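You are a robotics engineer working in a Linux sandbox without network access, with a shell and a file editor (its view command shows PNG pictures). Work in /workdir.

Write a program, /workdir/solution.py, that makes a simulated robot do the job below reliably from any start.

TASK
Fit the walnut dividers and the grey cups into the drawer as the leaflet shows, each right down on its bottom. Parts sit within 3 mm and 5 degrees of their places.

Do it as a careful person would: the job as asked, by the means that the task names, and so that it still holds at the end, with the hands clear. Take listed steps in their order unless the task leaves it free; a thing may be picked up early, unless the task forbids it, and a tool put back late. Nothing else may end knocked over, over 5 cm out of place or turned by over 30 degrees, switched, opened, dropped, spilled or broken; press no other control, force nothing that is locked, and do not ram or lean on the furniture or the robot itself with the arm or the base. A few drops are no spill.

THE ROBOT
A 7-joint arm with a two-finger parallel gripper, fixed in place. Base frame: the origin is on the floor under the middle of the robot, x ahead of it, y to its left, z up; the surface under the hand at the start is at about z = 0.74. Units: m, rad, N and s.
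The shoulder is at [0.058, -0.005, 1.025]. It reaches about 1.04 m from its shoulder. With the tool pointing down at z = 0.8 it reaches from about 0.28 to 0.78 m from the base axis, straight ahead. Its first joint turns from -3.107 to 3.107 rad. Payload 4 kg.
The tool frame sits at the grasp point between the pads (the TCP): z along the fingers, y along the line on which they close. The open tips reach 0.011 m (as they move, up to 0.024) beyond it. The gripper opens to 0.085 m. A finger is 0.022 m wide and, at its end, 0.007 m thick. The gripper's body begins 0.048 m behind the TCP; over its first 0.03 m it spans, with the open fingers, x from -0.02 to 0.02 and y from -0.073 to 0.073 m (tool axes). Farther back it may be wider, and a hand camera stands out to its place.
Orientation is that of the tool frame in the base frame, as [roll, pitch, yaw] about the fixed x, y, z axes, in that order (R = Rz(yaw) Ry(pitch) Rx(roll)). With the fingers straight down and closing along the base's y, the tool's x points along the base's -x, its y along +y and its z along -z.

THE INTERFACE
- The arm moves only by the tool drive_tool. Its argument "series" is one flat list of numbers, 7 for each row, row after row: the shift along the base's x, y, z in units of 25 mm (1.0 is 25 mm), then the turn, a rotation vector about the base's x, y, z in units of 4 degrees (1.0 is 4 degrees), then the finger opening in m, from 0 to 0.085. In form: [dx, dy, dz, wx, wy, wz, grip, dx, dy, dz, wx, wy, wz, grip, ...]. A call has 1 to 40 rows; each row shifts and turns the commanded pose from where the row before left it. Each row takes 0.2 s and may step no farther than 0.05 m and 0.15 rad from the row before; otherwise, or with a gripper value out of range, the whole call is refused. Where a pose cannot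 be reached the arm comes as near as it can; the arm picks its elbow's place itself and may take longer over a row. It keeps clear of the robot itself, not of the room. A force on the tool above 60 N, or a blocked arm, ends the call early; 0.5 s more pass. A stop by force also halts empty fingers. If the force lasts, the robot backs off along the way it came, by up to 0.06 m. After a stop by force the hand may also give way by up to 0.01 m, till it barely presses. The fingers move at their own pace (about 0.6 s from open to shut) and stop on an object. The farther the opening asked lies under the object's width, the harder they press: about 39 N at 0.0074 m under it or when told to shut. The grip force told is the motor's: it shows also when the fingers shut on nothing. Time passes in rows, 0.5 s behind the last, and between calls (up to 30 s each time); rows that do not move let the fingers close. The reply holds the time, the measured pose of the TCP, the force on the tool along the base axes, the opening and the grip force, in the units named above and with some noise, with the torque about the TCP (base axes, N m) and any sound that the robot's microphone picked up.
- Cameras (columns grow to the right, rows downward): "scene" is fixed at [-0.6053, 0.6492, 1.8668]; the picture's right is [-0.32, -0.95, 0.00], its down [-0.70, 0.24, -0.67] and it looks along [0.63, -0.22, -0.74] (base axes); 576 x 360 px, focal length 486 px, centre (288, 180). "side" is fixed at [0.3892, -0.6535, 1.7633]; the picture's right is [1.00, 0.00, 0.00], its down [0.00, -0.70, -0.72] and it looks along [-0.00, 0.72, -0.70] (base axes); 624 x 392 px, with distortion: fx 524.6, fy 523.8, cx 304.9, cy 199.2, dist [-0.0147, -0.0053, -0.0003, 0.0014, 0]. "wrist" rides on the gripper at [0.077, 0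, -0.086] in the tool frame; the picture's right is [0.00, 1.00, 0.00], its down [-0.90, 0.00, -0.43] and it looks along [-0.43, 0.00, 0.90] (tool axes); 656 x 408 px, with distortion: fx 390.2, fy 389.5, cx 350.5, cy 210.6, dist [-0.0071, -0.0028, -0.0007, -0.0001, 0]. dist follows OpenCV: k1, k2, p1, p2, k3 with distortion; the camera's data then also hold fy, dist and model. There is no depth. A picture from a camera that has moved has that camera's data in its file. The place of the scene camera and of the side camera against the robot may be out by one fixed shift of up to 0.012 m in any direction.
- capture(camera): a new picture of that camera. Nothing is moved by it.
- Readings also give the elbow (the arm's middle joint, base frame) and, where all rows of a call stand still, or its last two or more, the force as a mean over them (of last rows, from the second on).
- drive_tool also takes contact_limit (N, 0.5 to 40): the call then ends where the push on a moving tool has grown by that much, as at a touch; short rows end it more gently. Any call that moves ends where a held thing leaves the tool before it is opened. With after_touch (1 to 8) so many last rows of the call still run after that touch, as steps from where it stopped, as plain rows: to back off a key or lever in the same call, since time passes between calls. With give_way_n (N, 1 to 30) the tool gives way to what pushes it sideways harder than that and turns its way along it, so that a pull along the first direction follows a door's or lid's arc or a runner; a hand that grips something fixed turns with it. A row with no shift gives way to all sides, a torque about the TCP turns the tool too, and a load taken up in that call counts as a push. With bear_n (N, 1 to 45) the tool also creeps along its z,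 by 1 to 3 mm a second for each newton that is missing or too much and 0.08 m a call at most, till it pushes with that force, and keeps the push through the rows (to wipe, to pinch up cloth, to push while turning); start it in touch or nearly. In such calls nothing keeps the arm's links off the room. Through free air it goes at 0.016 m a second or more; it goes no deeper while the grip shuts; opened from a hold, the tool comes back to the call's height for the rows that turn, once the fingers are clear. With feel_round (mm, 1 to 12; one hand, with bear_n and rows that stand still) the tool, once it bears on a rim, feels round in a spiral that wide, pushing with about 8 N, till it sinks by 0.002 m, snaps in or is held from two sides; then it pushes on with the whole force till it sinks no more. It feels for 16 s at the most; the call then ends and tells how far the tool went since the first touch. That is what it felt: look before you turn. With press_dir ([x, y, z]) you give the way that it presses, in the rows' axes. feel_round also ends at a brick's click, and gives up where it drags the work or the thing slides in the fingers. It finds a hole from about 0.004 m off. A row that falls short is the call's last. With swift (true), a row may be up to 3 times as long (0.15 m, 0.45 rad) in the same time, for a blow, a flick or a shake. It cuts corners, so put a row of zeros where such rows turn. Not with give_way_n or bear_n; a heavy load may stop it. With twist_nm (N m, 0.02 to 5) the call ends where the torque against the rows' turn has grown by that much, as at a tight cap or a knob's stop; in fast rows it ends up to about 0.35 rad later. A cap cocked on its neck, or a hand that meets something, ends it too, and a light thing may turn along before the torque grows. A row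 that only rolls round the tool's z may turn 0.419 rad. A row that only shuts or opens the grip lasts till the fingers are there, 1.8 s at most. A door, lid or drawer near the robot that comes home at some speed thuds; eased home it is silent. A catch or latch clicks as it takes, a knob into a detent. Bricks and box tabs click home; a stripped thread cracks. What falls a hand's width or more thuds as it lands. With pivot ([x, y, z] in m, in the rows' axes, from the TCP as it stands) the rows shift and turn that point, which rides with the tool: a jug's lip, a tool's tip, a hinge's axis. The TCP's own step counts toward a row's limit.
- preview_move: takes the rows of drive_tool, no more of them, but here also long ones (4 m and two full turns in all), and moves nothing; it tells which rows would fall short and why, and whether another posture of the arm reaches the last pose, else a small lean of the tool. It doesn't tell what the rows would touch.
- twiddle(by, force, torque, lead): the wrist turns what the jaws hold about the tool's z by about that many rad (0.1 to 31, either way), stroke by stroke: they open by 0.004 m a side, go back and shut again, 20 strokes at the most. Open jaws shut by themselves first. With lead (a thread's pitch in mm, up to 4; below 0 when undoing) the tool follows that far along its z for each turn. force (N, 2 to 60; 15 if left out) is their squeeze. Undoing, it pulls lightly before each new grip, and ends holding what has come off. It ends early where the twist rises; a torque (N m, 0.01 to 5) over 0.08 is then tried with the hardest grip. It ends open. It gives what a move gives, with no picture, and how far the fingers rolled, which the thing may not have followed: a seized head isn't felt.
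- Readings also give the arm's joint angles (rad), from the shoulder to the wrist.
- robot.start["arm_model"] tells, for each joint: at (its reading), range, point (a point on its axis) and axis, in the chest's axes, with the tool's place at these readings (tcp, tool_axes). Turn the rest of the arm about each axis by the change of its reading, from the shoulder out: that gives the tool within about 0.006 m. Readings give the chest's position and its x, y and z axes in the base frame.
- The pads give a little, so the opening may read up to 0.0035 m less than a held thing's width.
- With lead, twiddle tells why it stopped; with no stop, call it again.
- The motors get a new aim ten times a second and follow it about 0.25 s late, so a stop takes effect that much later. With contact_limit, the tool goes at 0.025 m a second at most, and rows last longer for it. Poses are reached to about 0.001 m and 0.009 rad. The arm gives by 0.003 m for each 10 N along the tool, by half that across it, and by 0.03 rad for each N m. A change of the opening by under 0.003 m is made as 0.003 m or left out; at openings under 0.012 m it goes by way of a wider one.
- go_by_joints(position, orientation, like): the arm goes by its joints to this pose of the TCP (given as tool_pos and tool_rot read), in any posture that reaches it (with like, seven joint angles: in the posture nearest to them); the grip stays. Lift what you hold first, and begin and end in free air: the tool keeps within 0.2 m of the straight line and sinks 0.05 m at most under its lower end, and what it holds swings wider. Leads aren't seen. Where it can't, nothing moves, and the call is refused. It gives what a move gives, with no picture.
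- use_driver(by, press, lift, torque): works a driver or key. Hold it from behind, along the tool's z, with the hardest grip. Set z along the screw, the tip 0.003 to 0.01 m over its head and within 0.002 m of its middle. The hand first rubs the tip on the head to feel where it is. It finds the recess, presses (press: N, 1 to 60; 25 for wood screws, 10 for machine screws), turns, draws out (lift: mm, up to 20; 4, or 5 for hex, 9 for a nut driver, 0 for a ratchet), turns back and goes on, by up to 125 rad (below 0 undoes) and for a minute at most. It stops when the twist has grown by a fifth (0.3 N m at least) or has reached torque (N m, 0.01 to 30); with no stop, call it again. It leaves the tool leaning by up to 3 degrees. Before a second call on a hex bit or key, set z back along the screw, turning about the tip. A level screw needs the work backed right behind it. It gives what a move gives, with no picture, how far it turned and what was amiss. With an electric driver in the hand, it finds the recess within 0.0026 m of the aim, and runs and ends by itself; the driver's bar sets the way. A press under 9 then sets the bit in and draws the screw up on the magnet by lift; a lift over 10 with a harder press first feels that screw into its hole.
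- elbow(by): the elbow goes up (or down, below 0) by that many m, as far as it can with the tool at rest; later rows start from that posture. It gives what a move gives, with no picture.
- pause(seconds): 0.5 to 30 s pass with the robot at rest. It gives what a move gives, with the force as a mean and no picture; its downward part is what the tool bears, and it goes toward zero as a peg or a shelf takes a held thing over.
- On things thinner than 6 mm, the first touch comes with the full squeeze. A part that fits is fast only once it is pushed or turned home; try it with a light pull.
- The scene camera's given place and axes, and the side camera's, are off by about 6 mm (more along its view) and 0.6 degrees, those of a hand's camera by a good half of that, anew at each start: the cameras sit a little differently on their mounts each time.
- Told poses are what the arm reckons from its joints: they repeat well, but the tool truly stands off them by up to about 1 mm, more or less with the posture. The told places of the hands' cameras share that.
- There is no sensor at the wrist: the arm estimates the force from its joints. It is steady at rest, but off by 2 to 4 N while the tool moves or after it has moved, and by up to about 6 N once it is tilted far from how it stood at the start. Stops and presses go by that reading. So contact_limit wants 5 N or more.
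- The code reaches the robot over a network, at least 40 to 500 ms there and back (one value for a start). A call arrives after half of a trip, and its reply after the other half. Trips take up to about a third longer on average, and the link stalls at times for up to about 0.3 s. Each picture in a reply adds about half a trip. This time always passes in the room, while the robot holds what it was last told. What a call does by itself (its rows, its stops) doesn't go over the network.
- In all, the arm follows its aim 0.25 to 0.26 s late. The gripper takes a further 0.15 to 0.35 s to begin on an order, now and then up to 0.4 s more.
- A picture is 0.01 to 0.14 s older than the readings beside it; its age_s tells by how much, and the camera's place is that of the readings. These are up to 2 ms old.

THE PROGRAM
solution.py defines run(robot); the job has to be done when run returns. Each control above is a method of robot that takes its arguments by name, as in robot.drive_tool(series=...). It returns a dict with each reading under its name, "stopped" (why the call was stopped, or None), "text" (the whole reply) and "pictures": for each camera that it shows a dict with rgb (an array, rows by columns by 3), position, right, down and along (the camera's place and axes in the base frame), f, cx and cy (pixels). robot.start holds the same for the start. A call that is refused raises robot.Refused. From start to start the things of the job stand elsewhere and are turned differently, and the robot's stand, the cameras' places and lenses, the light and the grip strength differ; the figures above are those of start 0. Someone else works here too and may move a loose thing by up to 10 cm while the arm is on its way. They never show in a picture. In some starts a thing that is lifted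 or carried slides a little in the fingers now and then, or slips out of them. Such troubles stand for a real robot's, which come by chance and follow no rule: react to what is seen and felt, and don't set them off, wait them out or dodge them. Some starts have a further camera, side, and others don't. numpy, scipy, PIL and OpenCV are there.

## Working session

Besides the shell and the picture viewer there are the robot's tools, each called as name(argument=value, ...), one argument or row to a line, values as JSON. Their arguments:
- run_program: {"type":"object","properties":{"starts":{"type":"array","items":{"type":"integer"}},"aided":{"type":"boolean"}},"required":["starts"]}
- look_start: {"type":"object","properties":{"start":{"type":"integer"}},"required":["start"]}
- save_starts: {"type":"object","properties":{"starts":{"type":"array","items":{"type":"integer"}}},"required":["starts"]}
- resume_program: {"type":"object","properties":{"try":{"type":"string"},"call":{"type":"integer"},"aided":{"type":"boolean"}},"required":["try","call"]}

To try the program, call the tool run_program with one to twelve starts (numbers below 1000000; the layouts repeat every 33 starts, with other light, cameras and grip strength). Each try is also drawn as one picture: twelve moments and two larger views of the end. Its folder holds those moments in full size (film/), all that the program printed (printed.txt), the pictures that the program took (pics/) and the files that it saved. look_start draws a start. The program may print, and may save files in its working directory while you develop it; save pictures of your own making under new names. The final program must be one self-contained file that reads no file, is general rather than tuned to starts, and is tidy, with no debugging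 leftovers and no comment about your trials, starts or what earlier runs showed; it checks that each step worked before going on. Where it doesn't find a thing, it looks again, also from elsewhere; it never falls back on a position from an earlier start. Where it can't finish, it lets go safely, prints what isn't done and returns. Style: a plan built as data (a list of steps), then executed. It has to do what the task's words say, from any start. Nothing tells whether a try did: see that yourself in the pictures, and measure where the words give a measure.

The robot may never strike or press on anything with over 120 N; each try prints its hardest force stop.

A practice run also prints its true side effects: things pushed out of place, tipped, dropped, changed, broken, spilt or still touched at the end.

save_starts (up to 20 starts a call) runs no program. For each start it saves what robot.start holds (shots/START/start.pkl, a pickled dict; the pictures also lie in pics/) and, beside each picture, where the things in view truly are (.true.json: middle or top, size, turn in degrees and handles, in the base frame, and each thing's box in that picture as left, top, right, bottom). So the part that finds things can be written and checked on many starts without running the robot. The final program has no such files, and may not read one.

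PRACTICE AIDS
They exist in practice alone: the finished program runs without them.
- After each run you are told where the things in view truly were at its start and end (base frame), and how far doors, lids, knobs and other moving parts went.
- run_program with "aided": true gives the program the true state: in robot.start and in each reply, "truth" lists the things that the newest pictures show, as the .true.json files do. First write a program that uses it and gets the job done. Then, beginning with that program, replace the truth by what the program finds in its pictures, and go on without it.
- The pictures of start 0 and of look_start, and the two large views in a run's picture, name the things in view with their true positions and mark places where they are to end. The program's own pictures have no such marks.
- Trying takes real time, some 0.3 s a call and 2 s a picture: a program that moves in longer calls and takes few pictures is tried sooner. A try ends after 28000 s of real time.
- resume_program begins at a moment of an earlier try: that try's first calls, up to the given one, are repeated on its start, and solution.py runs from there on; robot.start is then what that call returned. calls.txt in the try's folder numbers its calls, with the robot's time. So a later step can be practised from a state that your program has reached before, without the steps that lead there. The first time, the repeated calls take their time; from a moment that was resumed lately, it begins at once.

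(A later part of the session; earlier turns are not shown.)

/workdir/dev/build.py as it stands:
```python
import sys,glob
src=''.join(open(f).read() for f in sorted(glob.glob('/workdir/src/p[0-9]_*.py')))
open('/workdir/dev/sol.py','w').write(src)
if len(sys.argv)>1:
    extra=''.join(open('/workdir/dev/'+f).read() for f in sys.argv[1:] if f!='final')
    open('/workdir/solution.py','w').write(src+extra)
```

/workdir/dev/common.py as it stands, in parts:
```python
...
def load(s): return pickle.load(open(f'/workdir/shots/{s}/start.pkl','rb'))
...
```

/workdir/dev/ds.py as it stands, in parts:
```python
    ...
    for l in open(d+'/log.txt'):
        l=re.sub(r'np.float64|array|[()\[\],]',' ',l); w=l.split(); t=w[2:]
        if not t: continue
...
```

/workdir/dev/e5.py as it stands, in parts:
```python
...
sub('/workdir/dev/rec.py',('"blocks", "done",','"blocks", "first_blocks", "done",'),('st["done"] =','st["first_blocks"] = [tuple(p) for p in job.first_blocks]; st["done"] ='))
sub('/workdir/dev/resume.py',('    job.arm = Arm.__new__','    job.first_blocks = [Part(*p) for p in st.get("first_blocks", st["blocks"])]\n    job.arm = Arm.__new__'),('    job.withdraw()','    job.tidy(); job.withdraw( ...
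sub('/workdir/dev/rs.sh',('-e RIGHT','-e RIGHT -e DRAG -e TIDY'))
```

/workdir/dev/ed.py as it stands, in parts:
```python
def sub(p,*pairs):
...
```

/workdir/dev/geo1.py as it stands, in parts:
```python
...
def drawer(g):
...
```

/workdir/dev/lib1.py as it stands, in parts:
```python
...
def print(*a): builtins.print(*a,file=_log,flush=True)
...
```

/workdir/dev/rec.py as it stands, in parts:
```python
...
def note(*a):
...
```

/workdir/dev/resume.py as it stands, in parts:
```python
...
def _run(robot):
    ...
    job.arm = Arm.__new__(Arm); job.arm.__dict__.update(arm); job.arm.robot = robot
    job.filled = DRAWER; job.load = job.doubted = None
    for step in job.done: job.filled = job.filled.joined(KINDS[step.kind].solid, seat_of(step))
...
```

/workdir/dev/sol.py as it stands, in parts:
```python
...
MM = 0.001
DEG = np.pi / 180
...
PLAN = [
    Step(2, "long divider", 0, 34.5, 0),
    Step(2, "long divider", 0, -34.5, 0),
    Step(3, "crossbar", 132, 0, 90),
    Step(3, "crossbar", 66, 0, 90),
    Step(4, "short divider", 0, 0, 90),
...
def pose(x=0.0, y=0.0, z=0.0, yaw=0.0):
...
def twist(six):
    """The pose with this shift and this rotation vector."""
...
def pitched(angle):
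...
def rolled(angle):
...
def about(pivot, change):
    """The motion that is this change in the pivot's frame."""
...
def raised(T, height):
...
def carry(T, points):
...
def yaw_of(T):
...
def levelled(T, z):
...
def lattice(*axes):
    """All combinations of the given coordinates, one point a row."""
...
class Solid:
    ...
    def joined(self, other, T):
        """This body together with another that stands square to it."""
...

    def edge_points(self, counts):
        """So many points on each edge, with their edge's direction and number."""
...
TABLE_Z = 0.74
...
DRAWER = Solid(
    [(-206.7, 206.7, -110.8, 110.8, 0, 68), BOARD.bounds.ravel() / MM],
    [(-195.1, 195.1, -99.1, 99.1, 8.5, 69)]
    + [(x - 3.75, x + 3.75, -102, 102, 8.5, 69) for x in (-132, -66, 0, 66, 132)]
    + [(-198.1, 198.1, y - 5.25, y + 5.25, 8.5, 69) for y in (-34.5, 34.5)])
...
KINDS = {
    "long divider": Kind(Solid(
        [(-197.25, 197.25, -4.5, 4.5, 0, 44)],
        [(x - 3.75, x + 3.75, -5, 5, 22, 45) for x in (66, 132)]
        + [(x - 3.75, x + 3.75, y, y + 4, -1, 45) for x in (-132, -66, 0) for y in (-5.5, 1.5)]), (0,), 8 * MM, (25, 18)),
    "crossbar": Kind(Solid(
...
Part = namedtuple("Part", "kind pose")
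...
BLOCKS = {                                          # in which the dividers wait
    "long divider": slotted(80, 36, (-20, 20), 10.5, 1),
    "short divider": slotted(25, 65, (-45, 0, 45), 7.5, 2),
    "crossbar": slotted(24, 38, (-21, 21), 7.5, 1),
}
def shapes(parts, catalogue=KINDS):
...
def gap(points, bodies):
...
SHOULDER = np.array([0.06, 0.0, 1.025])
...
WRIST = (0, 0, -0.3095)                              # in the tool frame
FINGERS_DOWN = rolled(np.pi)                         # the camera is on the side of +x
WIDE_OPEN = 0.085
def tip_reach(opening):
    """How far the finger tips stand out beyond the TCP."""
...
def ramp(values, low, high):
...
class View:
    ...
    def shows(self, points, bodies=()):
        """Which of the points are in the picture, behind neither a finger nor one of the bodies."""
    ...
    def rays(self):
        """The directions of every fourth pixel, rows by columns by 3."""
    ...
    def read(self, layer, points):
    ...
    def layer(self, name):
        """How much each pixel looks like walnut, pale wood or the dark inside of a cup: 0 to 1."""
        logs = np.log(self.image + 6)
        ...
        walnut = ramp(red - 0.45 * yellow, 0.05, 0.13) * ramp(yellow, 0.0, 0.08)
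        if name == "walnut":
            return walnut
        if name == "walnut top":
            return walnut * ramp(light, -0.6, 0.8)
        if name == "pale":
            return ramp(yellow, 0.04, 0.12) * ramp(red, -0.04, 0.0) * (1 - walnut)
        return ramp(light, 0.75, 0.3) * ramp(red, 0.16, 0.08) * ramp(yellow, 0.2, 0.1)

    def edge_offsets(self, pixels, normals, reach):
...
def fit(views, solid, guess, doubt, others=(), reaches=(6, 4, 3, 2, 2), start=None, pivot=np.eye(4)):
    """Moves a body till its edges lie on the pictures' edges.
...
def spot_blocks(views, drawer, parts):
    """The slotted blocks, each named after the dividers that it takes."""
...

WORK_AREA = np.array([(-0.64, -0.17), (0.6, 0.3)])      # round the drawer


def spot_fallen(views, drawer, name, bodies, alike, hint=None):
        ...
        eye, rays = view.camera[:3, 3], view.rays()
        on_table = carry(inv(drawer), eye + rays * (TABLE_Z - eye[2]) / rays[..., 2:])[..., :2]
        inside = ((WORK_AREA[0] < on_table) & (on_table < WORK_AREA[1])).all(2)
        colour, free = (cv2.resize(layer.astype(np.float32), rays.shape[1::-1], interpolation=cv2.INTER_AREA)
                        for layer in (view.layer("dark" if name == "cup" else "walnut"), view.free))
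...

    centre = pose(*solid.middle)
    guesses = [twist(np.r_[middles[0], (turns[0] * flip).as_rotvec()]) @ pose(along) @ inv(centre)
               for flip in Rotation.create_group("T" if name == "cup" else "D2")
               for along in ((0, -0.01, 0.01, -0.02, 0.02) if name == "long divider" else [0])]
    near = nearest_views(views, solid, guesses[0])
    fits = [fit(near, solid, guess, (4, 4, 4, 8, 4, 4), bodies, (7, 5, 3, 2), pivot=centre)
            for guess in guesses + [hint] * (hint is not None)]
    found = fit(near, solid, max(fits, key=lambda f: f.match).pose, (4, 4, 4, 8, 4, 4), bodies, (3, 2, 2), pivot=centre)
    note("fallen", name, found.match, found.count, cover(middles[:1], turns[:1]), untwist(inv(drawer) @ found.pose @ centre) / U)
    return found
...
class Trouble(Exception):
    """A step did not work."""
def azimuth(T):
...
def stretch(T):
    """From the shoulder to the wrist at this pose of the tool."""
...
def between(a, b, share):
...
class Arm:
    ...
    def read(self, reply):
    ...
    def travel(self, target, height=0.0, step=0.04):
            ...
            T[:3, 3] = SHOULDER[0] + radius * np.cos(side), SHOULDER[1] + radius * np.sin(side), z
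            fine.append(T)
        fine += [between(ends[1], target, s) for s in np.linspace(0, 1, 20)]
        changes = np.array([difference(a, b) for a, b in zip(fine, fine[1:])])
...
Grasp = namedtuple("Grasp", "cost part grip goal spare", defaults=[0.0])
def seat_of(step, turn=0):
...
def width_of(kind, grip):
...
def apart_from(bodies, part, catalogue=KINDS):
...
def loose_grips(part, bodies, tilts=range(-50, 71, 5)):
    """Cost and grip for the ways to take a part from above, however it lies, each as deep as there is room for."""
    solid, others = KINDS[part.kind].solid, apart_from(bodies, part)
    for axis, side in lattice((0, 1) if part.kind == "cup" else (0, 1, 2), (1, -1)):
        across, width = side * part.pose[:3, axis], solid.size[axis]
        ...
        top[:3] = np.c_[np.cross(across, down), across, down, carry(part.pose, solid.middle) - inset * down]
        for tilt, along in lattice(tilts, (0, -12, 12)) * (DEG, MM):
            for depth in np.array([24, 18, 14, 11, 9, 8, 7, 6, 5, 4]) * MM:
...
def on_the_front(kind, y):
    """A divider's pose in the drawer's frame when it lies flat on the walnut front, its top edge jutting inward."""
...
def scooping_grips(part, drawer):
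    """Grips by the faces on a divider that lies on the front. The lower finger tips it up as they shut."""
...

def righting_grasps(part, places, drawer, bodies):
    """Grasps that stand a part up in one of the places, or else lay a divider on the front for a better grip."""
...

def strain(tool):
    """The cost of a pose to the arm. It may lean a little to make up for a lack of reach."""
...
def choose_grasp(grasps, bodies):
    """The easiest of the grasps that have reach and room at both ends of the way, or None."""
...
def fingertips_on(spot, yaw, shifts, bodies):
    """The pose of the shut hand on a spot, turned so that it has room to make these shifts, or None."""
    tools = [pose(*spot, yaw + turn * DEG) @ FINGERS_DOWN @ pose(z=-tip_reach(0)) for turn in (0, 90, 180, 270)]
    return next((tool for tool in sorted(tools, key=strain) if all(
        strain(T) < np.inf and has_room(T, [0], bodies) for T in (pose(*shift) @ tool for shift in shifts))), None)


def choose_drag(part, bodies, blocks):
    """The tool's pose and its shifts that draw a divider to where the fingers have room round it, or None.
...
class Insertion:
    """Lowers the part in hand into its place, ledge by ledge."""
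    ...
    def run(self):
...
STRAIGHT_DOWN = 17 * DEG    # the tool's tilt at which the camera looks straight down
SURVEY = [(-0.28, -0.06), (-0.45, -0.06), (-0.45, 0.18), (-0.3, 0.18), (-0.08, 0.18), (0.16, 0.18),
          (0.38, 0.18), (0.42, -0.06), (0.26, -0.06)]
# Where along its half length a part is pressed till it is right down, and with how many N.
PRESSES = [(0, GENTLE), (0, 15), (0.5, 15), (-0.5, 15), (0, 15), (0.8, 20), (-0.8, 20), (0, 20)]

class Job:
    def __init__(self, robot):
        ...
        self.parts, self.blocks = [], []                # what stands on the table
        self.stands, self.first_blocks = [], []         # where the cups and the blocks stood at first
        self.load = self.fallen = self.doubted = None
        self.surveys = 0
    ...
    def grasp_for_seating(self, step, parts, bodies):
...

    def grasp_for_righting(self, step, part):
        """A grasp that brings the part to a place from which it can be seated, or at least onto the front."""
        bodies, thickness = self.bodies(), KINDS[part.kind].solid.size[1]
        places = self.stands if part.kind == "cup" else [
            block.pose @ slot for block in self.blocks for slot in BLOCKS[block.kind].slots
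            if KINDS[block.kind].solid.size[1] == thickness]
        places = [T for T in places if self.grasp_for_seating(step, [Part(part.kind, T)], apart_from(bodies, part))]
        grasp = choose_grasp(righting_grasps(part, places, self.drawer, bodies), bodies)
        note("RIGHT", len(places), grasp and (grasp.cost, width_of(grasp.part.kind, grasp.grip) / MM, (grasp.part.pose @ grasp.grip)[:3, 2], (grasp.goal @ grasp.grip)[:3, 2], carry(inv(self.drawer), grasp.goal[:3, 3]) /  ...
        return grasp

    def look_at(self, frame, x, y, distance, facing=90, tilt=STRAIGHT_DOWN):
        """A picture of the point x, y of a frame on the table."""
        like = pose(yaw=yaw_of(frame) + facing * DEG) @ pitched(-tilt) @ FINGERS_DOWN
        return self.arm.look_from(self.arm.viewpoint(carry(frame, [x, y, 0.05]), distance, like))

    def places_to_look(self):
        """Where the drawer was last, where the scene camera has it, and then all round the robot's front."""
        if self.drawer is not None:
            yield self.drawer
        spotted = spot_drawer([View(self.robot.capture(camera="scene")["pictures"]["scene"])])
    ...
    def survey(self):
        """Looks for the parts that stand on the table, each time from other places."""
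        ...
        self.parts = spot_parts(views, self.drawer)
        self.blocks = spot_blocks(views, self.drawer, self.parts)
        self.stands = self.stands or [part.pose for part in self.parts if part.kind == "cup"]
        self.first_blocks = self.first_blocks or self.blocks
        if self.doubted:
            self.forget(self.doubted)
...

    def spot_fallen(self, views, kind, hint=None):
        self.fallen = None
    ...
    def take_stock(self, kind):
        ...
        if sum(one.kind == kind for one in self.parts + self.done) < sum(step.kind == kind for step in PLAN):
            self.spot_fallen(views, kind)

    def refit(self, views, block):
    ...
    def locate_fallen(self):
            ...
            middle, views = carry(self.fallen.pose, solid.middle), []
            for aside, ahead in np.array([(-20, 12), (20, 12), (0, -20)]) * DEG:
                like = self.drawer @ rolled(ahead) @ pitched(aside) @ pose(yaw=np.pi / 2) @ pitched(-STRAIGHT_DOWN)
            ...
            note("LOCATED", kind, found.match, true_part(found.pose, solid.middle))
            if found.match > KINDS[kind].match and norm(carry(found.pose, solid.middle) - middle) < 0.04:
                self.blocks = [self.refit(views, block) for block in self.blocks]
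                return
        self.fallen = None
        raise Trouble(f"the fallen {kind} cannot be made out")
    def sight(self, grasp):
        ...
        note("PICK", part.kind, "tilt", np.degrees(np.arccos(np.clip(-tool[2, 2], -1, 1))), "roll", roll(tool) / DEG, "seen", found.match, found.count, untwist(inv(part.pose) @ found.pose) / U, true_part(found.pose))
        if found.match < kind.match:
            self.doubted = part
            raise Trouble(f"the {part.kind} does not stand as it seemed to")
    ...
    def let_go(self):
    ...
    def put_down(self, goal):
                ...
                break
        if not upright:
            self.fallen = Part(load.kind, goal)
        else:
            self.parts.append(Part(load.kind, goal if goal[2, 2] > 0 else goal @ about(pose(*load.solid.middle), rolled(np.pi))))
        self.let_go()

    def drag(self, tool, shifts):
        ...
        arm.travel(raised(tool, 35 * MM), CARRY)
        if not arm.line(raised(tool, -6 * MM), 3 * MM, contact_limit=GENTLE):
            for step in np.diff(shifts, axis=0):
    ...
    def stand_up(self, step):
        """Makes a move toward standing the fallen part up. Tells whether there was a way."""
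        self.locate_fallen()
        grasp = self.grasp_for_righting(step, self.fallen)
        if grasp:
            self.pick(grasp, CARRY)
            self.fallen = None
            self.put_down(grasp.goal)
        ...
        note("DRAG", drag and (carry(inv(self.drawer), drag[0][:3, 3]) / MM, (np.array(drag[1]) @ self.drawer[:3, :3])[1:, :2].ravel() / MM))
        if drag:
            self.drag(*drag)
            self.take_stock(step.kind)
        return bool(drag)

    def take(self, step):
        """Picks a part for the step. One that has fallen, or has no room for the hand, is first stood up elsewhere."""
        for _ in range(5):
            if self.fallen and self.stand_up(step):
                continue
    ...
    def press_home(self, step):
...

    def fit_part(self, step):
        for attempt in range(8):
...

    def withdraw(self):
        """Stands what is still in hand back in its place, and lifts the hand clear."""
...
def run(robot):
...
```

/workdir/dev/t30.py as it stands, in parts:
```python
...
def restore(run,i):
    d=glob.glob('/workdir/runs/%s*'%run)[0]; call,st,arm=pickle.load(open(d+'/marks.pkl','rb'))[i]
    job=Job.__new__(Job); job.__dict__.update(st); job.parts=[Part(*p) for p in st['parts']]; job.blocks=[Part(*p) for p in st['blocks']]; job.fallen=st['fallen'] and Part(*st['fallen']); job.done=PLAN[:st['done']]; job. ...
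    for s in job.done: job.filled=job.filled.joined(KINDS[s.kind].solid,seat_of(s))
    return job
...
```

```bash
cd /workdir; cp -r src src_032; cd dev; cat ed.py; cat > /tmp/e.py <<'E'
import sys; sys.path.insert(0,'/workdir/dev')
from ed import *
sub('p2',
('''        """How much each pixel looks like walnut, pale wood or the dark inside of a cup: 0 to 1."""''',
 '''        """How light each pixel is against the table, or how much it looks like walnut, pale wood or the inside of a cup."""'''),
('''        if name == "walnut":
            return walnut
        if name == "walnut top":
            return walnut * ramp(light, -0.6, 0.8)
        if name == "pale":
            return ramp(yellow, 0.04, 0.12) * ramp(red, -0.04, 0.0) * (1 - walnut)
        return ramp(light, 0.75, 0.3) * ramp(red, 0.16, 0.08) * ramp(yellow, 0.2, 0.1)
''','''        return {"light": light, "walnut": walnut, "walnut top": walnut * ramp(light, -0.6, 0.8),
                "pale": ramp(yellow, 0.04, 0.12) * ramp(red, -0.04, 0.0) * (1 - walnut),
                "dark": ramp(light, 0.75, 0.3) * ramp(red, 0.16, 0.08) * ramp(yellow, 0.2, 0.1)}[name]
'''),
('''WORK_AREA = np.array([(-0.64, -0.17), (0.6, 0.3)])      # round the drawer
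''','''def mouth_light(views, T, bodies=()):
    """How light the mouth of a cup at this pose looks. Unseen, it counts as between an open and a closed face."""
    points = carry(T, lattice((-14, 0, 14), (-14, 0, 14), [58]) * MM)
    facing = [view for view in views
              if (view.camera[:3, 3] - points[4]) @ T[:3, 2] > 0.15 * norm(view.camera[:3, 3] - points[4])]
    return np.concatenate([[0.33]] + [v.read(v.layer("light"), points)[v.shows(points, bodies)] for v in facing]).mean()


def in_work_area(points, drawer):
    """Which points lie round the drawer, short of the leaflet that stands behind it."""
    x, y, _ = np.moveaxis(carry(inv(drawer), points), -1, 0)
    return (abs(x) < 0.63) & (-0.17 < y) & (y < np.where(abs(x) < 0.34, 0.3, 0.37))
'''),
('''        on_table = carry(inv(drawer), eye + rays * (TABLE_Z - eye[2]) / rays[..., 2:])[..., :2]
        inside = ((WORK_AREA[0] < on_table) & (on_table < WORK_AREA[1])).all(2)
''','''        inside = in_work_area(eye + rays * (TABLE_Z - eye[2]) / rays[..., 2:], drawer)
'''),
('''    centre = pose(*solid.middle)
    guesses = [twist(np.r_[middles[0], (turns[0] * flip).as_rotvec()]) @ pose(along) @ inv(centre)
               for flip in Rotation.create_group("T" if name == "cup" else "D2")
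               for along in ((0, -0.01, 0.01, -0.02, 0.02) if name == "long divider" else [0])]
''','''    centre, flips = pose(*solid.middle), solid.turnings("T" if name == "cup" else "D2")
    guesses = [twist(np.r_[middles[0], turns[0].as_rotvec()]) @ pose(along) @ inv(centre) @ flip
               for flip in flips for along in ((0, -0.01, 0.01, -0.02, 0.02) if name == "long divider" else [0])]
'''),
('''    found = fit(near, solid, max(fits, key=lambda f: f.match).pose, (4, 4, 4, 8, 4, 4), bodies, (3, 2, 2), pivot=centre)
''','''    best = max(fits, key=lambda f: f.match).pose
    if name == "cup":                               # one that lies mouth down is taken to lie on its side, and so turned twice
        best = min((T for T in best @ flips if T[2, 2] > -0.7), key=lambda T: mouth_light(views, T, bodies))
    found = fit(near, solid, best, (4, 4, 4, 8, 4, 4), bodies, (3, 2, 2), pivot=centre)
'''))
sub('p1',
('''    def edge_points(self, counts):''','''    def turnings(self, group):
        """The turns about the body's middle that make up a symmetry group."""
        return np.array([about(pose(*self.middle), twist(np.r_[0, 0, 0, turn]))
                         for turn in Rotation.create_group(group).as_rotvec()])

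    def edge_points(self, counts):'''))
sub('p3',
('''            fine.append(T)
''','''            fine.append(pose(*(SHOULDER - carry(T, WRIST))[:2] * max(0, 1 - 0.728 / stretch(T))) @ T)
'''))
sub('p4',
('''    for axis, side in lattice((0, 1) if part.kind == "cup" else (0, 1, 2), (1, -1)):''','''    alongs = (0, -12, 12, -45, 45) if solid.size[0] > 0.1 else (0, -12, 12)
    for axis, side in lattice((0, 1, 2), (1, -1)):'''),
('''lattice(tilts, (0, -12, 12)) * (DEG, MM)''','''lattice(tilts, alongs) * (DEG, MM)'''))
between('p4','def righting_grasps(','def strain(','''def free_spots(drawer, bodies):
    """The three handiest places on the table that have room for a cup."""
    spots = [drawer @ pose(x, y) for x, y in lattice(np.arange(-0.44, 0.45, 0.055), np.arange(-0.08, 0.21, 0.055))]
    spots = [pose(*T[:3, 3], azimuth(T)) for T in spots if gap(carry(T, [(0, 0, 0.08)]), bodies) > 0.079]
    return sorted(spots, key=lambda T: abs(norm(T[:2, 3] - SHOULDER[:2]) - 0.53) + 0.1 * abs(azimuth(T)))[:3]


def righting_grasps(part, places, drawer, bodies):
    """Grasps that stand a part up in one of the places.

    At a higher cost they only bring it to where it can be taken better: a cup on its side, a divider flat on the front.
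    """
    solid, others = KINDS[part.kind].solid, apart_from(bodies, part)
    turns = solid.turnings({"cup": "O", "short divider": "D2"}.get(part.kind, "C2"))
    goals, scoops = [(0.0, place) for place in places], list(scooping_grips(part, drawer))
    if part.kind != "cup" and not scoops:
        goals += [(4 - 5 * y, drawer @ on_the_front(part.kind, y)) for y in (0.04, 0, -0.04)]
    goals = [(cost + 4 * (abs(turn[2, 2]) < 0.5), goal @ turn) for cost, goal in goals for turn in turns
             if (part.kind != "cup" or turn[2, 2] > -0.5) and gap(carry(raised(goal, 3 * MM), solid.rim), others) > 0.3 * MM]

    def stoop(tool):
        """The cost of the tool's lean. The wrist keeps clear of the robot, and of what lies beyond the work area."""
        wrist = carry(tool, WRIST)
        x, y, _ = carry(inv(drawer), wrist)
        allowed = norm((wrist - SHOULDER)[:2]) > 0.27 and abs(x) < 0.63 and y < 0.3 and tool[2, 2] < -0.3
        return 2 + 2 * tool[2, 2] + 20 * max(0, azimuth(pose(*wrist)) - 85 * DEG) ** 2 if allowed else np.inf

    for cost, taken, grip in [*loose_grips(part, bodies), *scoops]:
        cost += stoop(taken.pose @ grip)
        for extra, goal in goals:
            if abs((goal @ grip)[2, 1]) < 0.1 and cost + stoop(goal @ grip) < np.inf:
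                yield Grasp(cost + extra + stoop(goal @ grip), taken, grip, goal)


''')
sub('p4',
('''    """The pose of the shut hand on a spot, turned so that it has room to make these shifts, or None."""
    tools = [pose(*spot, yaw + turn * DEG) @ FINGERS_DOWN @ pose(z=-tip_reach(0)) for turn in (0, 90, 180, 270)]
    return next((tool for tool in sorted(tools, key=strain) if all(
''','''    """The pose of the shut hand on a spot, turned so that it has room to make these shifts, or None."""
    tools = [pose(*spot, yaw + turn) @ pitched(tilt) @ FINGERS_DOWN @ pose(z=-tip_reach(0) - 11 * MM * abs(tilt))
             for turn, tilt in lattice((0, 90, 180, 270), (0, -10, 10)) * DEG]
    return next((tool for tool in sorted(tools, key=lambda T: strain(T) + 20 * T[2, 2]) if all(
'''),
('''SURVEY = [(-0.28, -0.06), (-0.45, -0.06), (-0.45, 0.18), (-0.3, 0.18), (-0.08, 0.18), (0.16, 0.18),
          (0.38, 0.18), (0.42, -0.06), (0.26, -0.06)]
''','''SURVEY = [(-0.28, -0.06), (-0.45, -0.06), (-0.45, 0.18), (-0.3, 0.18), (-0.08, 0.18), (0.16, 0.18),
          (0.38, 0.18), (0.42, -0.06), (0.26, -0.06)]
OUTSKIRTS = [(0.45, 0.28), (-0.48, 0.26)]
'''),
('''        self.stands, self.first_blocks = [], []         # where the cups and the blocks stood at first
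''','''        self.first_blocks = []                          # where the blocks stood before one was shoved aside
        self.tried = []                                 # the tool's poses in this step's tries at righting a part
'''))
between('p4','    def grasp_for_righting(','    def look_at(','''    def grasp_for_righting(self, step, part):
        """A grasp that brings the part nearer to being seated. One that was tried before counts as worse."""
        bodies, thickness = self.bodies(), KINDS[part.kind].solid.size[1]
        others = apart_from(bodies, part)
        places = free_spots(self.drawer, others) if part.kind == "cup" else [
            block.pose @ slot for block in self.blocks for slot in BLOCKS[block.kind].slots
            if KINDS[block.kind].solid.size[1] == thickness]
        places = [T for T in places if self.grasp_for_seating(step, [Part(part.kind, T)], others)]

        def weighed(grasp):
            repeats = sum(norm((grasp.part.pose @ grasp.grip - tool) * (1, 1, 1, 20)) < 0.3 for tool in self.tried)
            return grasp._replace(cost=grasp.cost + repeats)

        grasp = choose_grasp(map(weighed, righting_grasps(part, places, self.drawer, bodies)), bodies)
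        note("RIGHT", len(places), grasp and (grasp.cost, width_of(grasp.part.kind, grasp.grip) / MM, (grasp.part.pose @ grasp.grip)[:3, 2], (grasp.goal @ grasp.grip)[:3, 2], carry(inv(self.drawer), grasp.goal[:3, 3]) / MM))
        if grasp:
            self.tried.append(grasp.part.pose @ grasp.grip)
        return grasp

''')
sub('p4',
('''        self.blocks = spot_blocks(views, self.drawer, self.parts)
        self.stands = self.stands or [part.pose for part in self.parts if part.kind == "cup"]
        self.first_blocks = self.first_blocks or self.blocks
''','''        seen = spot_blocks(views, self.drawer, self.parts)
        self.blocks = seen + [old for old in self.blocks if all(norm((old.pose - new.pose)[:2, 3]) > 0.1 for new in seen)]
'''),
('''    def spot_fallen(self, views, kind, hint=None):''','''    def remember(self, kind, T):
        """Takes a part for standing or for fallen, by its pose. A short divider may stand either way up."""
        if kind == "short divider":
            T = max(T @ KINDS[kind].solid.turnings("D2"), key=lambda way: way[2, 2])
        if T[2, 2] > 0.998:
            self.parts.append(Part(kind, levelled(T, T[2, 3])))
        else:
            self.fallen = Part(kind, T)

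    def spot_fallen(self, views, kind, hint=None):'''),
('''            self.spot_fallen(views, kind)
''','''            self.spot_fallen(views + [self.look_at(self.drawer, *point, 0.40) for point in OUTSKIRTS], kind)
'''),
('''np.array([(-20, 12), (20, 12), (0, -20)]) * DEG:''','''np.array([(-20, 12), (20, 12), (0, -20)]) * (1.5 if kind == "cup" else 1) * DEG:'''),
('''            if found.match > KINDS[kind].match and norm(carry(found.pose, solid.middle) - middle) < 0.04:
                self.blocks = [self.refit(views, block) for block in self.blocks]
                return
''','''            rests = gap(carry(found.pose, solid.rim), apart_from(self.bodies(), self.fallen)) < 0.01
            if rests and found.match > KINDS[kind].match and norm(carry(found.pose, solid.middle) - middle) < 0.04:
                self.blocks, self.fallen = [self.refit(views, block) for block in self.blocks], None
                return self.remember(kind, found.pose)
'''),
('''        if found.match < kind.match:
''','''        if found.match < kind.match or part.kind == "cup" and mouth_light(views, found.pose) > 0.5:
'''),
('''        if not upright:
            self.fallen = Part(load.kind, goal)
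        else:
            self.parts.append(Part(load.kind, goal if goal[2, 2] > 0 else goal @ about(pose(*load.solid.middle), rolled(np.pi))))
''','''        self.remember(load.kind, goal)
'''),
('''raised(tool, -6 * MM), 3 * MM''','''raised(tool, -12 * MM), 3 * MM'''),
('''        self.locate_fallen()
        grasp = self.grasp_for_righting(step, self.fallen)
''','''        self.locate_fallen()
        if not self.fallen:
            return True
        grasp = self.grasp_for_righting(step, self.fallen)
'''),
('''        if drag:
            self.drag(*drag)
''','''        if drag:
            self.first_blocks = self.first_blocks or self.blocks
            self.drag(*drag)
'''),
('''        for _ in range(5):
            if self.fallen and''','''        for _ in range(7):
            if self.fallen and'''))
between('p4','    def fit_part(','    def withdraw(','''    def fell_in_place(self, step):
        """Whether the part that was lost is the right way up in its place."""
        if self.fallen is None:
            return False
        solid, off = KINDS[step.kind].solid, inv(self.drawer @ seat_of(step)) @ self.fallen.pose
        upright = off[2, 2] > 0.9 or step.kind == "short divider"
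        return upright and norm(carry(off, solid.middle) - solid.middle) < 4 * MM

    def fit_part(self, step):
        self.tried = []
        for attempt in range(10):
            try:
                if attempt:
                    self.recover(step.kind)
                if self.fell_in_place(step):
                    self.fallen = None
                else:
                    self.take(step)
                    Insertion(self, step).run()
                    self.let_go()
                self.press_home(step)
            except (Trouble, self.robot.Refused) as trouble:
                note("TROUBLE", str(trouble)[:100])
                continue
            self.filled = self.filled.joined(KINDS[step.kind].solid, seat_of(step))
            self.done.append(step)
            return
        raise Trouble(f"the {step.kind} could not be fitted")

    def strays(self):
        """The blocks that were shoved aside, each with the shift that takes it back."""
        shifts = [min(((first.pose - block.pose)[:3, 3] for first in self.first_blocks), key=norm, default=0)
                  for block in self.blocks]
        return [(block, shift) for block, shift in zip(self.blocks, shifts) if 0.03 < norm(shift) < 0.1]

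    def tidy(self):
        """Draws back the blocks that were shoved aside."""
        for _ in range(3):
            for block, shift in self.strays()[:1]:
                shifts = [0 * shift, shift]
                tool = fingertips_on(carry(block.pose, [0, 0, 22 * MM]), yaw_of(block.pose), shifts, self.bodies(blocks=False))
                note("TIDY", block.kind, shift / MM, tool is not None)
                if tool is not None:
                    self.drag(tool, shifts)
                    self.arm.grip = WIDE_OPEN
                    self.survey()
        if self.strays():
            raise Trouble("a block is not back in its place")

''')
E
python3 /tmp/e.py && python3 build.py && grep -n WORK_AREA sol.py
```

```text
def sub(p,*pairs):
    p=__import__('glob').glob('/workdir/src/%s*'%p)[0] if not p.startswith('/') else p
    s=open(p).read()
    for a,b in pairs:
        assert s.count(a)==1,(a,s.count(a))
        s=s.replace(a,b)
    open(p,'w').write(s)
def between(p,a,b,new):
    p=__import__('glob').glob('/workdir/src/%s*'%p)[0]
    s=open(p).read(); assert s.count(a)==1,(a,s.count(a)); i=s.index(a); j=s.index(b,i) if b else len(s)
    open(p,'w').write(s[:i]+new+s[j:])
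```

```bash
cd /workdir/dev; cat > /tmp/e.py <<'E'
import sys; sys.path.insert(0,'/workdir/dev')
from ed import *
between('p4','    def strays(','    def withdraw(','''    def tidy(self):
        """Draws back the blocks that were shoved aside."""
        for _ in range(4):
            ways = [(block, min(((first.pose - block.pose)[:3, 3] for first in self.first_blocks), key=norm, default=0))
                    for block in self.blocks]
            block, shift = max(ways, key=lambda way: norm(way[1]), default=(None, 0))
            if norm(shift) < 0.03:
                return
            shifts = [0 * shift, shift]
            tool = fingertips_on(carry(block.pose, [0, 0, 22 * MM]), yaw_of(block.pose), shifts, self.bodies(blocks=False))
            note("TIDY", block.kind, shift / MM, tool is not None)
            if tool is None or norm(shift) > 0.1:
                break
            self.drag(tool, shifts)
            self.arm.grip = WIDE_OPEN
            self.survey()
        raise Trouble("a block is not back in its place")

''')
sub('/workdir/dev/t30.py',("job.filled=DRAWER\n","job.filled=DRAWER; job.tried=[]\n"))
sub('/workdir/dev/resume.py',("job.load = job.doubted = None","job.load = job.doubted = None; job.tried = []"))
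E
python3 /tmp/e.py; python3 build.py; cat > t33.py <<'E'
from t30 import *
for a in sys.argv[1:]:
    run,i=a.split(':'); job=restore(run,int(i)); 
    if not job.fallen: print(a,'no fallen'); continue
    step=[s for s in PLAN if s.kind==job.fallen.kind][0]; job.done=[]
    print(a,job.fallen.kind,carry(inv(job.drawer)@job.fallen.pose,KINDS[step.kind].solid.middle)/MM,len(job.blocks))
    t=time.time(); g=job.grasp_for_righting(step,job.fallen)
    if not g and step.kind!='cup':
        drag=choose_drag(job.fallen,job.bodies(False),shapes(job.blocks,BLOCKS))
        print('    drag',drag and (carry(inv(job.drawer),drag[0][:3,3])/MM,drag[0][2,2],(np.array(drag[1])@job.drawer[:3,:3])[1:,:2].ravel()/MM))
    print('    %.1f s'%(time.time()-t))
E
python3 t33.py 032_start39:6 032_start39:7 032_start39:24 032_start39:25 032_start42:1 032_start42:3 032_start42:4 032_start34:24 032_start34:25 032_start41:5 2>&1 | sed 's/np.float64//g; s/array//g; s/  */ /g; s/\(\.[0-9][0-9]\)[0-9]*/\1/g'
```

```text
032_start39:6 crossbar [-227.65 9.29 15.65] 4
 RIGHT 0 None
 drag None
 78.5 s
032_start39:7 crossbar [-227.63 8.97 14.36] 4
 RIGHT 0 None
 drag None
 20.5 s
032_start39:24 cup [-485.82 189.04 24.85] 4
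 RIGHT 0 None
 9.8 s
032_start39:25 cup [-485.86 188.81 28.11] 4
 RIGHT 0 None
 9.8 s
032_start42:1 long divider [-17.03 132.87 5.81] 4
 RIGHT 2 None
 drag None
 18.3 s
032_start42:3 long divider [-17.29 131.9 4.51] 3
 RIGHT 0 None
 drag (([-17.29, 136.4 , 34.54]), (-0.98), ([20.23, 48.99]))
 19.2 s
032_start42:4 long divider [-16.75 131.68 5.44] 4
 RIGHT 0 None
 drag (([-16.74, 136.18, 35.47]), (-0.98), ([20.4 , 48.91]))
 20.2 s
032_start34:24 cup [-342.08 221.89 26.06] 4
 RIGHT 0 None
 12.2 s
032_start34:25 cup [-341.42 220.9 26.59] 4
 RIGHT 0 None
 13.4 s
032_start41:5 long divider [ 15.58 144.66 4.97] 4
 RIGHT 0 None
 drag (([ 15.58, 144.66, 33.47]), (-0.99), ([-57.34, 120. ]))
 11.2 s
```

```bash
cd /workdir/dev; sed -i 's/step=\[s for s in PLAN if s.kind==job.fallen.kind\]\[0\]; job.done=\[\]/step=PLAN[len(job.done)]/' t33.py; cat > cl.sh <<'E'
#!/bin/bash
sed 's/np.float64//g; s/array//g; s/  */ /g; s/\[ /[/g; s/ \]/]/g; s/\(\.[0-9][0-9]\)[0-9]*/\1/g; s/ divider//' | cut -c1-${1:-170}
E
chmod +x cl.sh; python3 t33.py 032_start39:6 032_start39:7 032_start39:24 032_start39:25 032_start42:3  032_start34:24 032_start34:25  2>&1 | ./cl.sh
```

```text
032_start39:6 crossbar [-227.65 9.29 15.65] 4
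 RIGHT 8 ((3.90), (6.00), ([0.45, -0.53, -0.72]), ([-0.05, -0.07, -1.]), ([-257.25, 4.39, 8.26]))
 10.9 s
032_start39:7 crossbar [-227.63 8.97 14.36] 4
 RIGHT 8 ((3.88), (6.00), ([0.45, -0.53, -0.72]), ([-0.05, -0.07, -1.]), ([-257.15, 4.11, 7.77]))
 10.8 s
032_start39:24 cup [-485.82 189.04 24.85] 4
 RIGHT 3 ((4.50), (56.79), ([-0.05, 0.34, -0.94]), ([0.34, -0.02, -0.94]), ([418.15, -99.07, 29.]))
 3.9 s
032_start39:25 cup [-485.86 188.81 28.11] 4
 RIGHT 3 ((4.53), (58.0), ([-0.1 , 0.33, -0.94]), ([0.29, 0. , -0.96]), ([364.33, -59.66, 29.]))
 4.1 s
032_start42:3 long [-17.29 131.9 4.51] 3
 RIGHT 2 None
 drag (([-17.29, 136.4 , 34.54]), (-0.98), ([20.23, 48.99]))
 15.7 s
032_start34:24 cup [-342.08 221.89 26.06] 4
 RIGHT 3 ((4.33), (56.79), ([0. , 0.17, -0.98]), ([0.17, 0.02, -0.99]), ([312.4 , 6.95, 29.]))
 4.3 s
032_start34:25 cup [-341.42 220.9 26.59] 4
 RIGHT 3 ((5.46), (56.8), ([0.07, 0.64, -0.77]), ([-0.1 , 0.76, -0.65]), ([353.06, 12.41, 29.]))
 3.8 s
```

```bash
cd /workdir/dev; python3 build.py rec.py xdrop.py; python3 -c "import ast;ast.parse(open('../solution.py').read())"
```

```text
(no output)
```

run_program(
  starts=[34,38,39,41,42,36],
  aided=true,
)

```text
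start 34: the program ran to its end; ended at 2181 s after 1063 calls; force stops 0; side effects: none; picture: runs/033_start34/film.png
truly, at the start (base frame, m): long divider middle [0.545, 0.438, 0.77], turned -48.0 degrees; long divider middle [0.575, 0.465, 0.77], turned -48.0 degrees; notched crossbar middle [0.289, 0.614, 0.77], turned -51.0 degrees; notched crossbar middle [0.316, 0.582, 0.77], turned -51.0 degrees; short divider middle [0.564, 0.004, 0.77], turned -13.0 degrees; short divider middle [0.608, -0.006, 0.77], turned -13.0 degrees; short divider middle [0.652, -0.017, 0.77], turned -13.0 degrees; short divider middle [0.744, 0.154, 0.77], turned -52.0 degrees; short divider middle [0.772, 0.119, 0.77], turned -52.0 degrees; short divider middle [0.8, 0.083, 0.77], turned -52.0 degrees; square cup middle [0.131, 0.425, 0.769], turned 113.0 degrees; square cup middle [0.152, 0.647, 0.769], turned 11.0 degrees; square cup middle [0.237, 0.767, 0.769], turned 114.0 degrees; grooved drawer middle [0.438, 0.29, 0.786], turned -45.0 degrees; long slotted block middle [0.56, 0.451, 0.751], turned 42.0 degrees; narrow slotted block middle [0.303, 0.598, 0.751], turned -51.0 degrees
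truly, at the end (base frame, m): long divider middle [0.407, 0.273, 0.771], turned -45.0 degrees; long divider middle [0.456, 0.322, 0.771], turned -45.0 degrees; notched crossbar middle [0.478, 0.251, 0.771], turned 135.0 degrees; notched crossbar middle [0.525, 0.204, 0.771], turned -45.0 degrees; short divider middle [0.432, 0.297, 0.771], turned -45.0 degrees; short divider middle [0.338, 0.391, 0.771], turned -45.0 degrees; short divider middle [0.48, 0.346, 0.771], turned -45.0 degrees; short divider middle [0.337, 0.295, 0.771], turned -45.0 degrees; short divider middle [0.434, 0.393, 0.771], turned -45.0 degrees; short divider middle [0.387, 0.44, 0.771], turned 135.0 degrees; square cup middle [0.453, 0.178, 0.778], turned 45.0 degrees; square cup middle [0.551, 0.276, 0.778], turned -45.0 degrees; square cup middle [0.687, 0.087, 0.768], turned 96.0 degrees; wide slotted block middle [0.772, 0.118, 0.751], turned -52.0 degrees; wide slotted block middle [0.607, -0.005, 0.751], turned -12.0 degrees; grooved drawer middle [0.438, 0.29, 0.786], turned -45.0 degrees

start 38: the program ran to its end; ended at 5606 s after 2368 calls; force stops 0; side effects: none; picture: runs/033_start38/film.png
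truly, at the start (base frame, m): long divider middle [0.431, -0.471, 0.77], turned -139.0 degrees; long divider middle [0.458, -0.502, 0.77], turned -139.0 degrees; notched crossbar middle [0.626, -0.115, 0.77], turned -144.0 degrees; notched crossbar middle [0.592, -0.14, 0.77], turned -144.0 degrees; short divider middle [0.089, -0.406, 0.77], turned -108.0 degrees; short divider middle [0.075, -0.449, 0.77], turned -108.0 degrees; short divider middle [0.061, -0.492, 0.77], turned -108.0 degrees; short divider middle [0.206, -0.606, 0.77], turned -136.0 degrees; short divider middle [0.174, -0.637, 0.77], turned -136.0 degrees; short divider middle [0.141, -0.669, 0.77], turned -136.0 degrees; square cup middle [0.497, 0.014, 0.769], turned -31.0 degrees; square cup middle [0.618, 0.034, 0.769], turned -172.0 degrees; square cup middle [0.774, -0.149, 0.769], turned -163.0 degrees; narrow slotted block middle [0.609, -0.128, 0.751], turned -144.0 degrees
truly, at the end (base frame, m): long divider middle [0.392, -0.314, 0.771], turned -135.0 degrees; long divider middle [0.343, -0.265, 0.771], turned -135.0 degrees; notched crossbar middle [0.321, -0.337, 0.771], turned -135.0 degrees; notched crossbar middle [0.275, -0.383, 0.771], turned -135.0 degrees; short divider middle [0.368, -0.29, 0.771], turned -135.0 degrees; short divider middle [0.461, -0.197, 0.771], turned -135.0 degrees; short divider middle [0.34, -0.318, 0.766], turned -45.0 degrees; short divider middle [0.365, -0.195, 0.771], turned -135.0 degrees; short divider middle [0.417, -0.339, 0.771], turned -135.0 degrees; short divider middle [0.464, -0.292, 0.771], turned -135.0 degrees; square cup middle [0.347, -0.409, 0.778], turned 45.0 degrees; square cup middle [0.25, -0.311, 0.778], turned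 134.0 degrees; square cup middle [0.25, -0.407, 0.778], turned -44.0 degrees; grooved drawer middle [0.361, -0.297, 0.786], turned -135.0 degrees; wide slotted block middle [0.075, -0.447, 0.751], turned -108.0 degrees; long slotted block middle [0.444, -0.486, 0.751], turned -49.0 degrees

start 39: the program ran to its end; ended at 7404 s after 3936 calls; force stops 0; side effects: none; picture: runs/033_start39/film.png
truly, at the start (base frame, m): long divider middle [0.537, 0.374, 0.77], turned -51.0 degrees; long divider middle [0.568, 0.399, 0.77], turned -51.0 degrees; notched crossbar middle [0.112, 0.54, 0.77], turned -34.0 degrees; notched crossbar middle [0.147, 0.517, 0.77], turned -34.0 degrees; short divider middle [0.51, 0.096, 0.77], turned -12.0 degrees; short divider middle [0.554, 0.087, 0.77], turned -12.0 degrees; short divider middle [0.598, 0.078, 0.77], turned -12.0 degrees; short divider middle [0.62, 0.186, 0.77], turned -50.0 degrees; short divider middle [0.649, 0.152, 0.77], turned -50.0 degrees; short divider middle [0.678, 0.117, 0.77], turned -50.0 degrees; square cup middle [-0.039, 0.524, 0.769], turned -139.0 degrees; square cup middle [-0.03, 0.645, 0.769], turned 178.0 degrees; square cup middle [0.077, 0.771, 0.769], turned 109.0 degrees; narrow slotted block middle [0.13, 0.528, 0.751], turned -34.0 degrees; grooved drawer middle [0.332, 0.326, 0.786], turned -45.0 degrees
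truly, at the end (base frame, m): long divider middle [0.305, 0.314, 0.771], turned 134.0 degrees; long divider middle [0.354, 0.362, 0.771], turned -46.0 degrees; notched crossbar middle [0.111, 0.542, 0.77], turned -34.0 degrees; notched crossbar middle [0.262, 0.427, 0.801], turned 44.0 degrees; short divider middle [0.33, 0.338, 0.771], turned -46.0 degrees; short divider middle [0.334, 0.433, 0.771], turned -46.0 degrees; short divider middle [0.655, 0.296, 0.743], turned 165.0 degrees; short divider middle [0.503, 0.251, 0.78], turned -46.0 degrees; short divider middle [0.38, 0.386, 0.771], turned -46.0 degrees; short divider middle [0.674, 0.116, 0.77], turned -40.0 degrees; square cup middle [0.35, 0.217, 0.778], turned 132.0 degrees; square cup middle [0.447, 0.314, 0.778], turned 133.0 degrees; square cup middle [0.445, 0.219, 0.778], turned 44.0 degrees; grooved drawer middle [0.336, 0.331, 0.786], turned -46.0 degrees; wide slotted block middle [0.553, 0.089, 0.751], turned -9.0 degrees; wide slotted block middle [0.643, 0.149, 0.751], turned -40.0 degrees
Traceback (most recent call last):
  File "solution.py", line 1671, in run
    try: _run(_Recorder(robot))
         ~~~~^^^^^^^^^^^^^^^^^^
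  File "solution.py", line 1726, in _run
    job.tidy(); job.withdraw()
    ~~~~~~~~^^
  File "solution.py", line 1619, in tidy
    raise Trouble("a block is not back in its place")
<run_path>.Trouble: a block is not back in its place

start 41: the program ran to its end; ended at 1389 s after 512 calls; force stops 0; side effects: none; picture: runs/033_start41/film.png
truly, at the start (base frame, m): long divider middle [0.636, -0.162, 0.77], turned -94.0 degrees; long divider middle [0.675, -0.165, 0.77], turned -94.0 degrees; notched crossbar middle [0.585, 0.172, 0.77], turned -63.0 degrees; notched crossbar middle [0.605, 0.134, 0.77], turned -63.0 degrees; short divider middle [0.472, -0.423, 0.77], turned -94.0 degrees; short divider middle [0.469, -0.468, 0.77], turned -94.0 degrees; short divider middle [0.466, -0.513, 0.77], turned -94.0 degrees; short divider middle [0.628, -0.419, 0.77], turned -113.0 degrees; short divider middle [0.61, -0.461, 0.77], turned -113.0 degrees; short divider middle [0.592, -0.502, 0.77], turned -113.0 degrees; square cup middle [0.397, 0.259, 0.769], turned -31.0 degrees; square cup middle [0.501, 0.317, 0.769], turned 84.0 degrees; square cup middle [0.622, 0.383, 0.769], turned 0.0 degrees; grooved drawer middle [0.465, -0.155, 0.786], turned -90.0 degrees; long slotted block middle [0.656, -0.164, 0.751], turned -4.0 degrees; wide slotted block middle [0.469, -0.468, 0.751], turned -94.0 degrees
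truly, at the end (base frame, m): long divider middle [0.607, -0.156, 0.744], turned -88.0 degrees; long divider middle [0.498, -0.145, 0.771], turned -90.0 degrees; notched crossbar middle [0.585, 0.172, 0.77], turned -63.0 degrees; notched crossbar middle [0.605, 0.134, 0.77], turned -63.0 degrees; short divider middle [0.472, -0.423, 0.77], turned -94.0 degrees; short divider middle [0.469, -0.468, 0.77], turned -94.0 degrees; short divider middle [0.466, -0.513, 0.77], turned -94.0 degrees; short divider middle [0.628, -0.419, 0.77], turned -113.0 degrees; short divider middle [0.61, -0.461, 0.77], turned -113.0 degrees; short divider middle [0.592, -0.502, 0.77], turned -113.0 degrees; square cup middle [0.397, 0.259, 0.769], turned -31.0 degrees; square cup middle [0.501, 0.317, 0.769], turned 84.0 degrees; square cup middle [0.622, 0.383, 0.769], turned 0.0 degrees; drawer leaflet middle [0.886, -0.203, 0.873], turned -97.0 degrees; long slotted block middle [0.758, -0.128, 0.751], turned -5.0 degrees; grooved drawer middle [0.464, -0.155, 0.786], turned -90.0 degrees
Traceback (most recent call last):
  File "solution.py", line 1671, in run
    try: _run(_Recorder(robot))
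         ~~~~^^^^^^^^^^^^^^^^^^
  File "solution.py", line 1726, in _run
    job.tidy(); job.withdraw()
    ~~~~~~~~^^
  File "solution.py", line 1619, in tidy
    raise Trouble("a block is not back in its place")
<run_path>.Trouble: a block is not back in its place

start 42: the program ran to its end; ended at 1452 s after 543 calls; force stops 0; side effects: none; picture: runs/033_start42/film.png
truly, at the start (base frame, m): long divider middle [0.597, -0.076, 0.77], turned -102.0 degrees; long divider middle [0.636, -0.084, 0.77], turned -102.0 degrees; notched crossbar middle [0.569, 0.224, 0.77], turned -106.0 degrees; notched crossbar middle [0.558, 0.184, 0.77], turned -106.0 degrees; short divider middle [0.339, -0.413, 0.77], turned -68.0 degrees; short divider middle [0.356, -0.454, 0.77], turned -68.0 degrees; short divider middle [0.373, -0.496, 0.77], turned -68.0 degrees; short divider middle [0.472, -0.442, 0.77], turned -81.0 degrees; short divider middle [0.479, -0.486, 0.77], turned -81.0 degrees; short divider middle [0.486, -0.531, 0.77], turned -81.0 degrees; square cup middle [0.37, 0.21, 0.769], turned 171.0 degrees; square cup middle [0.322, 0.327, 0.769], turned 121.0 degrees; square cup middle [0.653, 0.345, 0.769], turned -105.0 degrees; grooved drawer middle [0.415, -0.105, 0.786], turned -90.0 degrees; long slotted block middle [0.617, -0.08, 0.751], turned -12.0 degrees
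truly, at the end (base frame, m): long divider middle [0.68, -0.136, 0.744], turned -82.0 degrees; long divider middle [0.449, -0.095, 0.771], turned -90.0 degrees; notched crossbar middle [0.569, 0.224, 0.77], turned -106.0 degrees; notched crossbar middle [0.558, 0.184, 0.77], turned -106.0 degrees; short divider middle [0.339, -0.413, 0.77], turned -68.0 degrees; short divider middle [0.356, -0.454, 0.77], turned -68.0 degrees; short divider middle [0.373, -0.496, 0.77], turned -68.0 degrees; short divider middle [0.472, -0.442, 0.77], turned -81.0 degrees; short divider middle [0.479, -0.486, 0.77], turned -81.0 degrees; short divider middle [0.486, -0.531, 0.77], turned -81.0 degrees; square cup middle [0.37, 0.21, 0.769], turned 171.0 degrees; square cup middle [0.322, 0.327, 0.769], turned 121.0 degrees; square cup middle [0.653, 0.345, 0.769], turned -105.0 degrees; drawer leaflet middle [0.884, -0.081, 0.873], turned -90.0 degrees; long slotted block middle [0.751, -0.14, 0.751], turned 0.0 degrees
Traceback (most recent call last):
  File "solution.py", line 1671, in run
    try: _run(_Recorder(robot))
         ~~~~^^^^^^^^^^^^^^^^^^
  File "solution.py", line 1726, in _run
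    job.tidy(); job.withdraw()
    ~~~~~~~~^^
  File "solution.py", line 1619, in tidy
    raise Trouble("a block is not back in its place")
<run_path>.Trouble: a block is not back in its place

start 36: the program ran to its end; ended at 2352 s after 1090 calls; force stops 0; side effects: none; picture: runs/033_start36/film.png
truly, at the start (base frame, m): long divider middle [0.394, 0.583, 0.77], turned -35.0 degrees; long divider middle [0.417, 0.615, 0.77], turned -35.0 degrees; notched crossbar middle [0.083, 0.649, 0.77], turned -51.0 degrees; notched crossbar middle [0.11, 0.616, 0.77], turned -51.0 degrees; short divider middle [0.414, 0.174, 0.77], turned -6.0 degrees; short divider middle [0.459, 0.17, 0.77], turned -6.0 degrees; short divider middle [0.504, 0.165, 0.77], turned -6.0 degrees; short divider middle [0.643, 0.348, 0.77], turned -63.0 degrees; short divider middle [0.663, 0.308, 0.77], turned -63.0 degrees; short divider middle [0.683, 0.268, 0.77], turned -63.0 degrees; square cup middle [-0.012, 0.671, 0.769], turned -47.0 degrees; square cup middle [0.052, 0.729, 0.769], turned -61.0 degrees; square cup middle [0.194, 0.829, 0.769], turned 81.0 degrees; grooved drawer middle [0.297, 0.432, 0.786], turned -45.0 degrees; long slotted block middle [0.405, 0.599, 0.751], turned 55.0 degrees; wide slotted block middle [0.459, 0.17, 0.751], turned -6.0 degrees
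truly, at the end (base frame, m): long divider middle [0.314, 0.462, 0.771], turned -45.0 degrees; long divider middle [0.266, 0.414, 0.771], turned -45.0 degrees; notched crossbar middle [0.155, 0.608, 0.762], turned -45.0 degrees; notched crossbar middle [0.383, 0.345, 0.771], turned -45.0 degrees; short divider middle [0.29, 0.438, 0.771], turned -45.0 degrees; short divider middle [0.196, 0.531, 0.771], turned -45.0 degrees; short divider middle [0.195, 0.436, 0.771], turned -45.0 degrees; short divider middle [0.246, 0.581, 0.771], turned 135.0 degrees; short divider middle [0.338, 0.487, 0.771], turned -45.0 degrees; short divider middle [0.292, 0.533, 0.771], turned -45.0 degrees; square cup middle [0.31, 0.32, 0.778], turned -135.0 degrees; square cup middle [0.409, 0.418, 0.778], turned -135.0 degrees; square cup middle [0.406, 0.322, 0.778], turned 135.0 degrees; grooved drawer middle [0.297, 0.432, 0.786], turned -45.0 degrees; wide slotted block middle [0.459, 0.17, 0.751], turned -5.0 degrees; wide slotted block middle [0.663, 0.308, 0.751], turned -63.0 degrees
```

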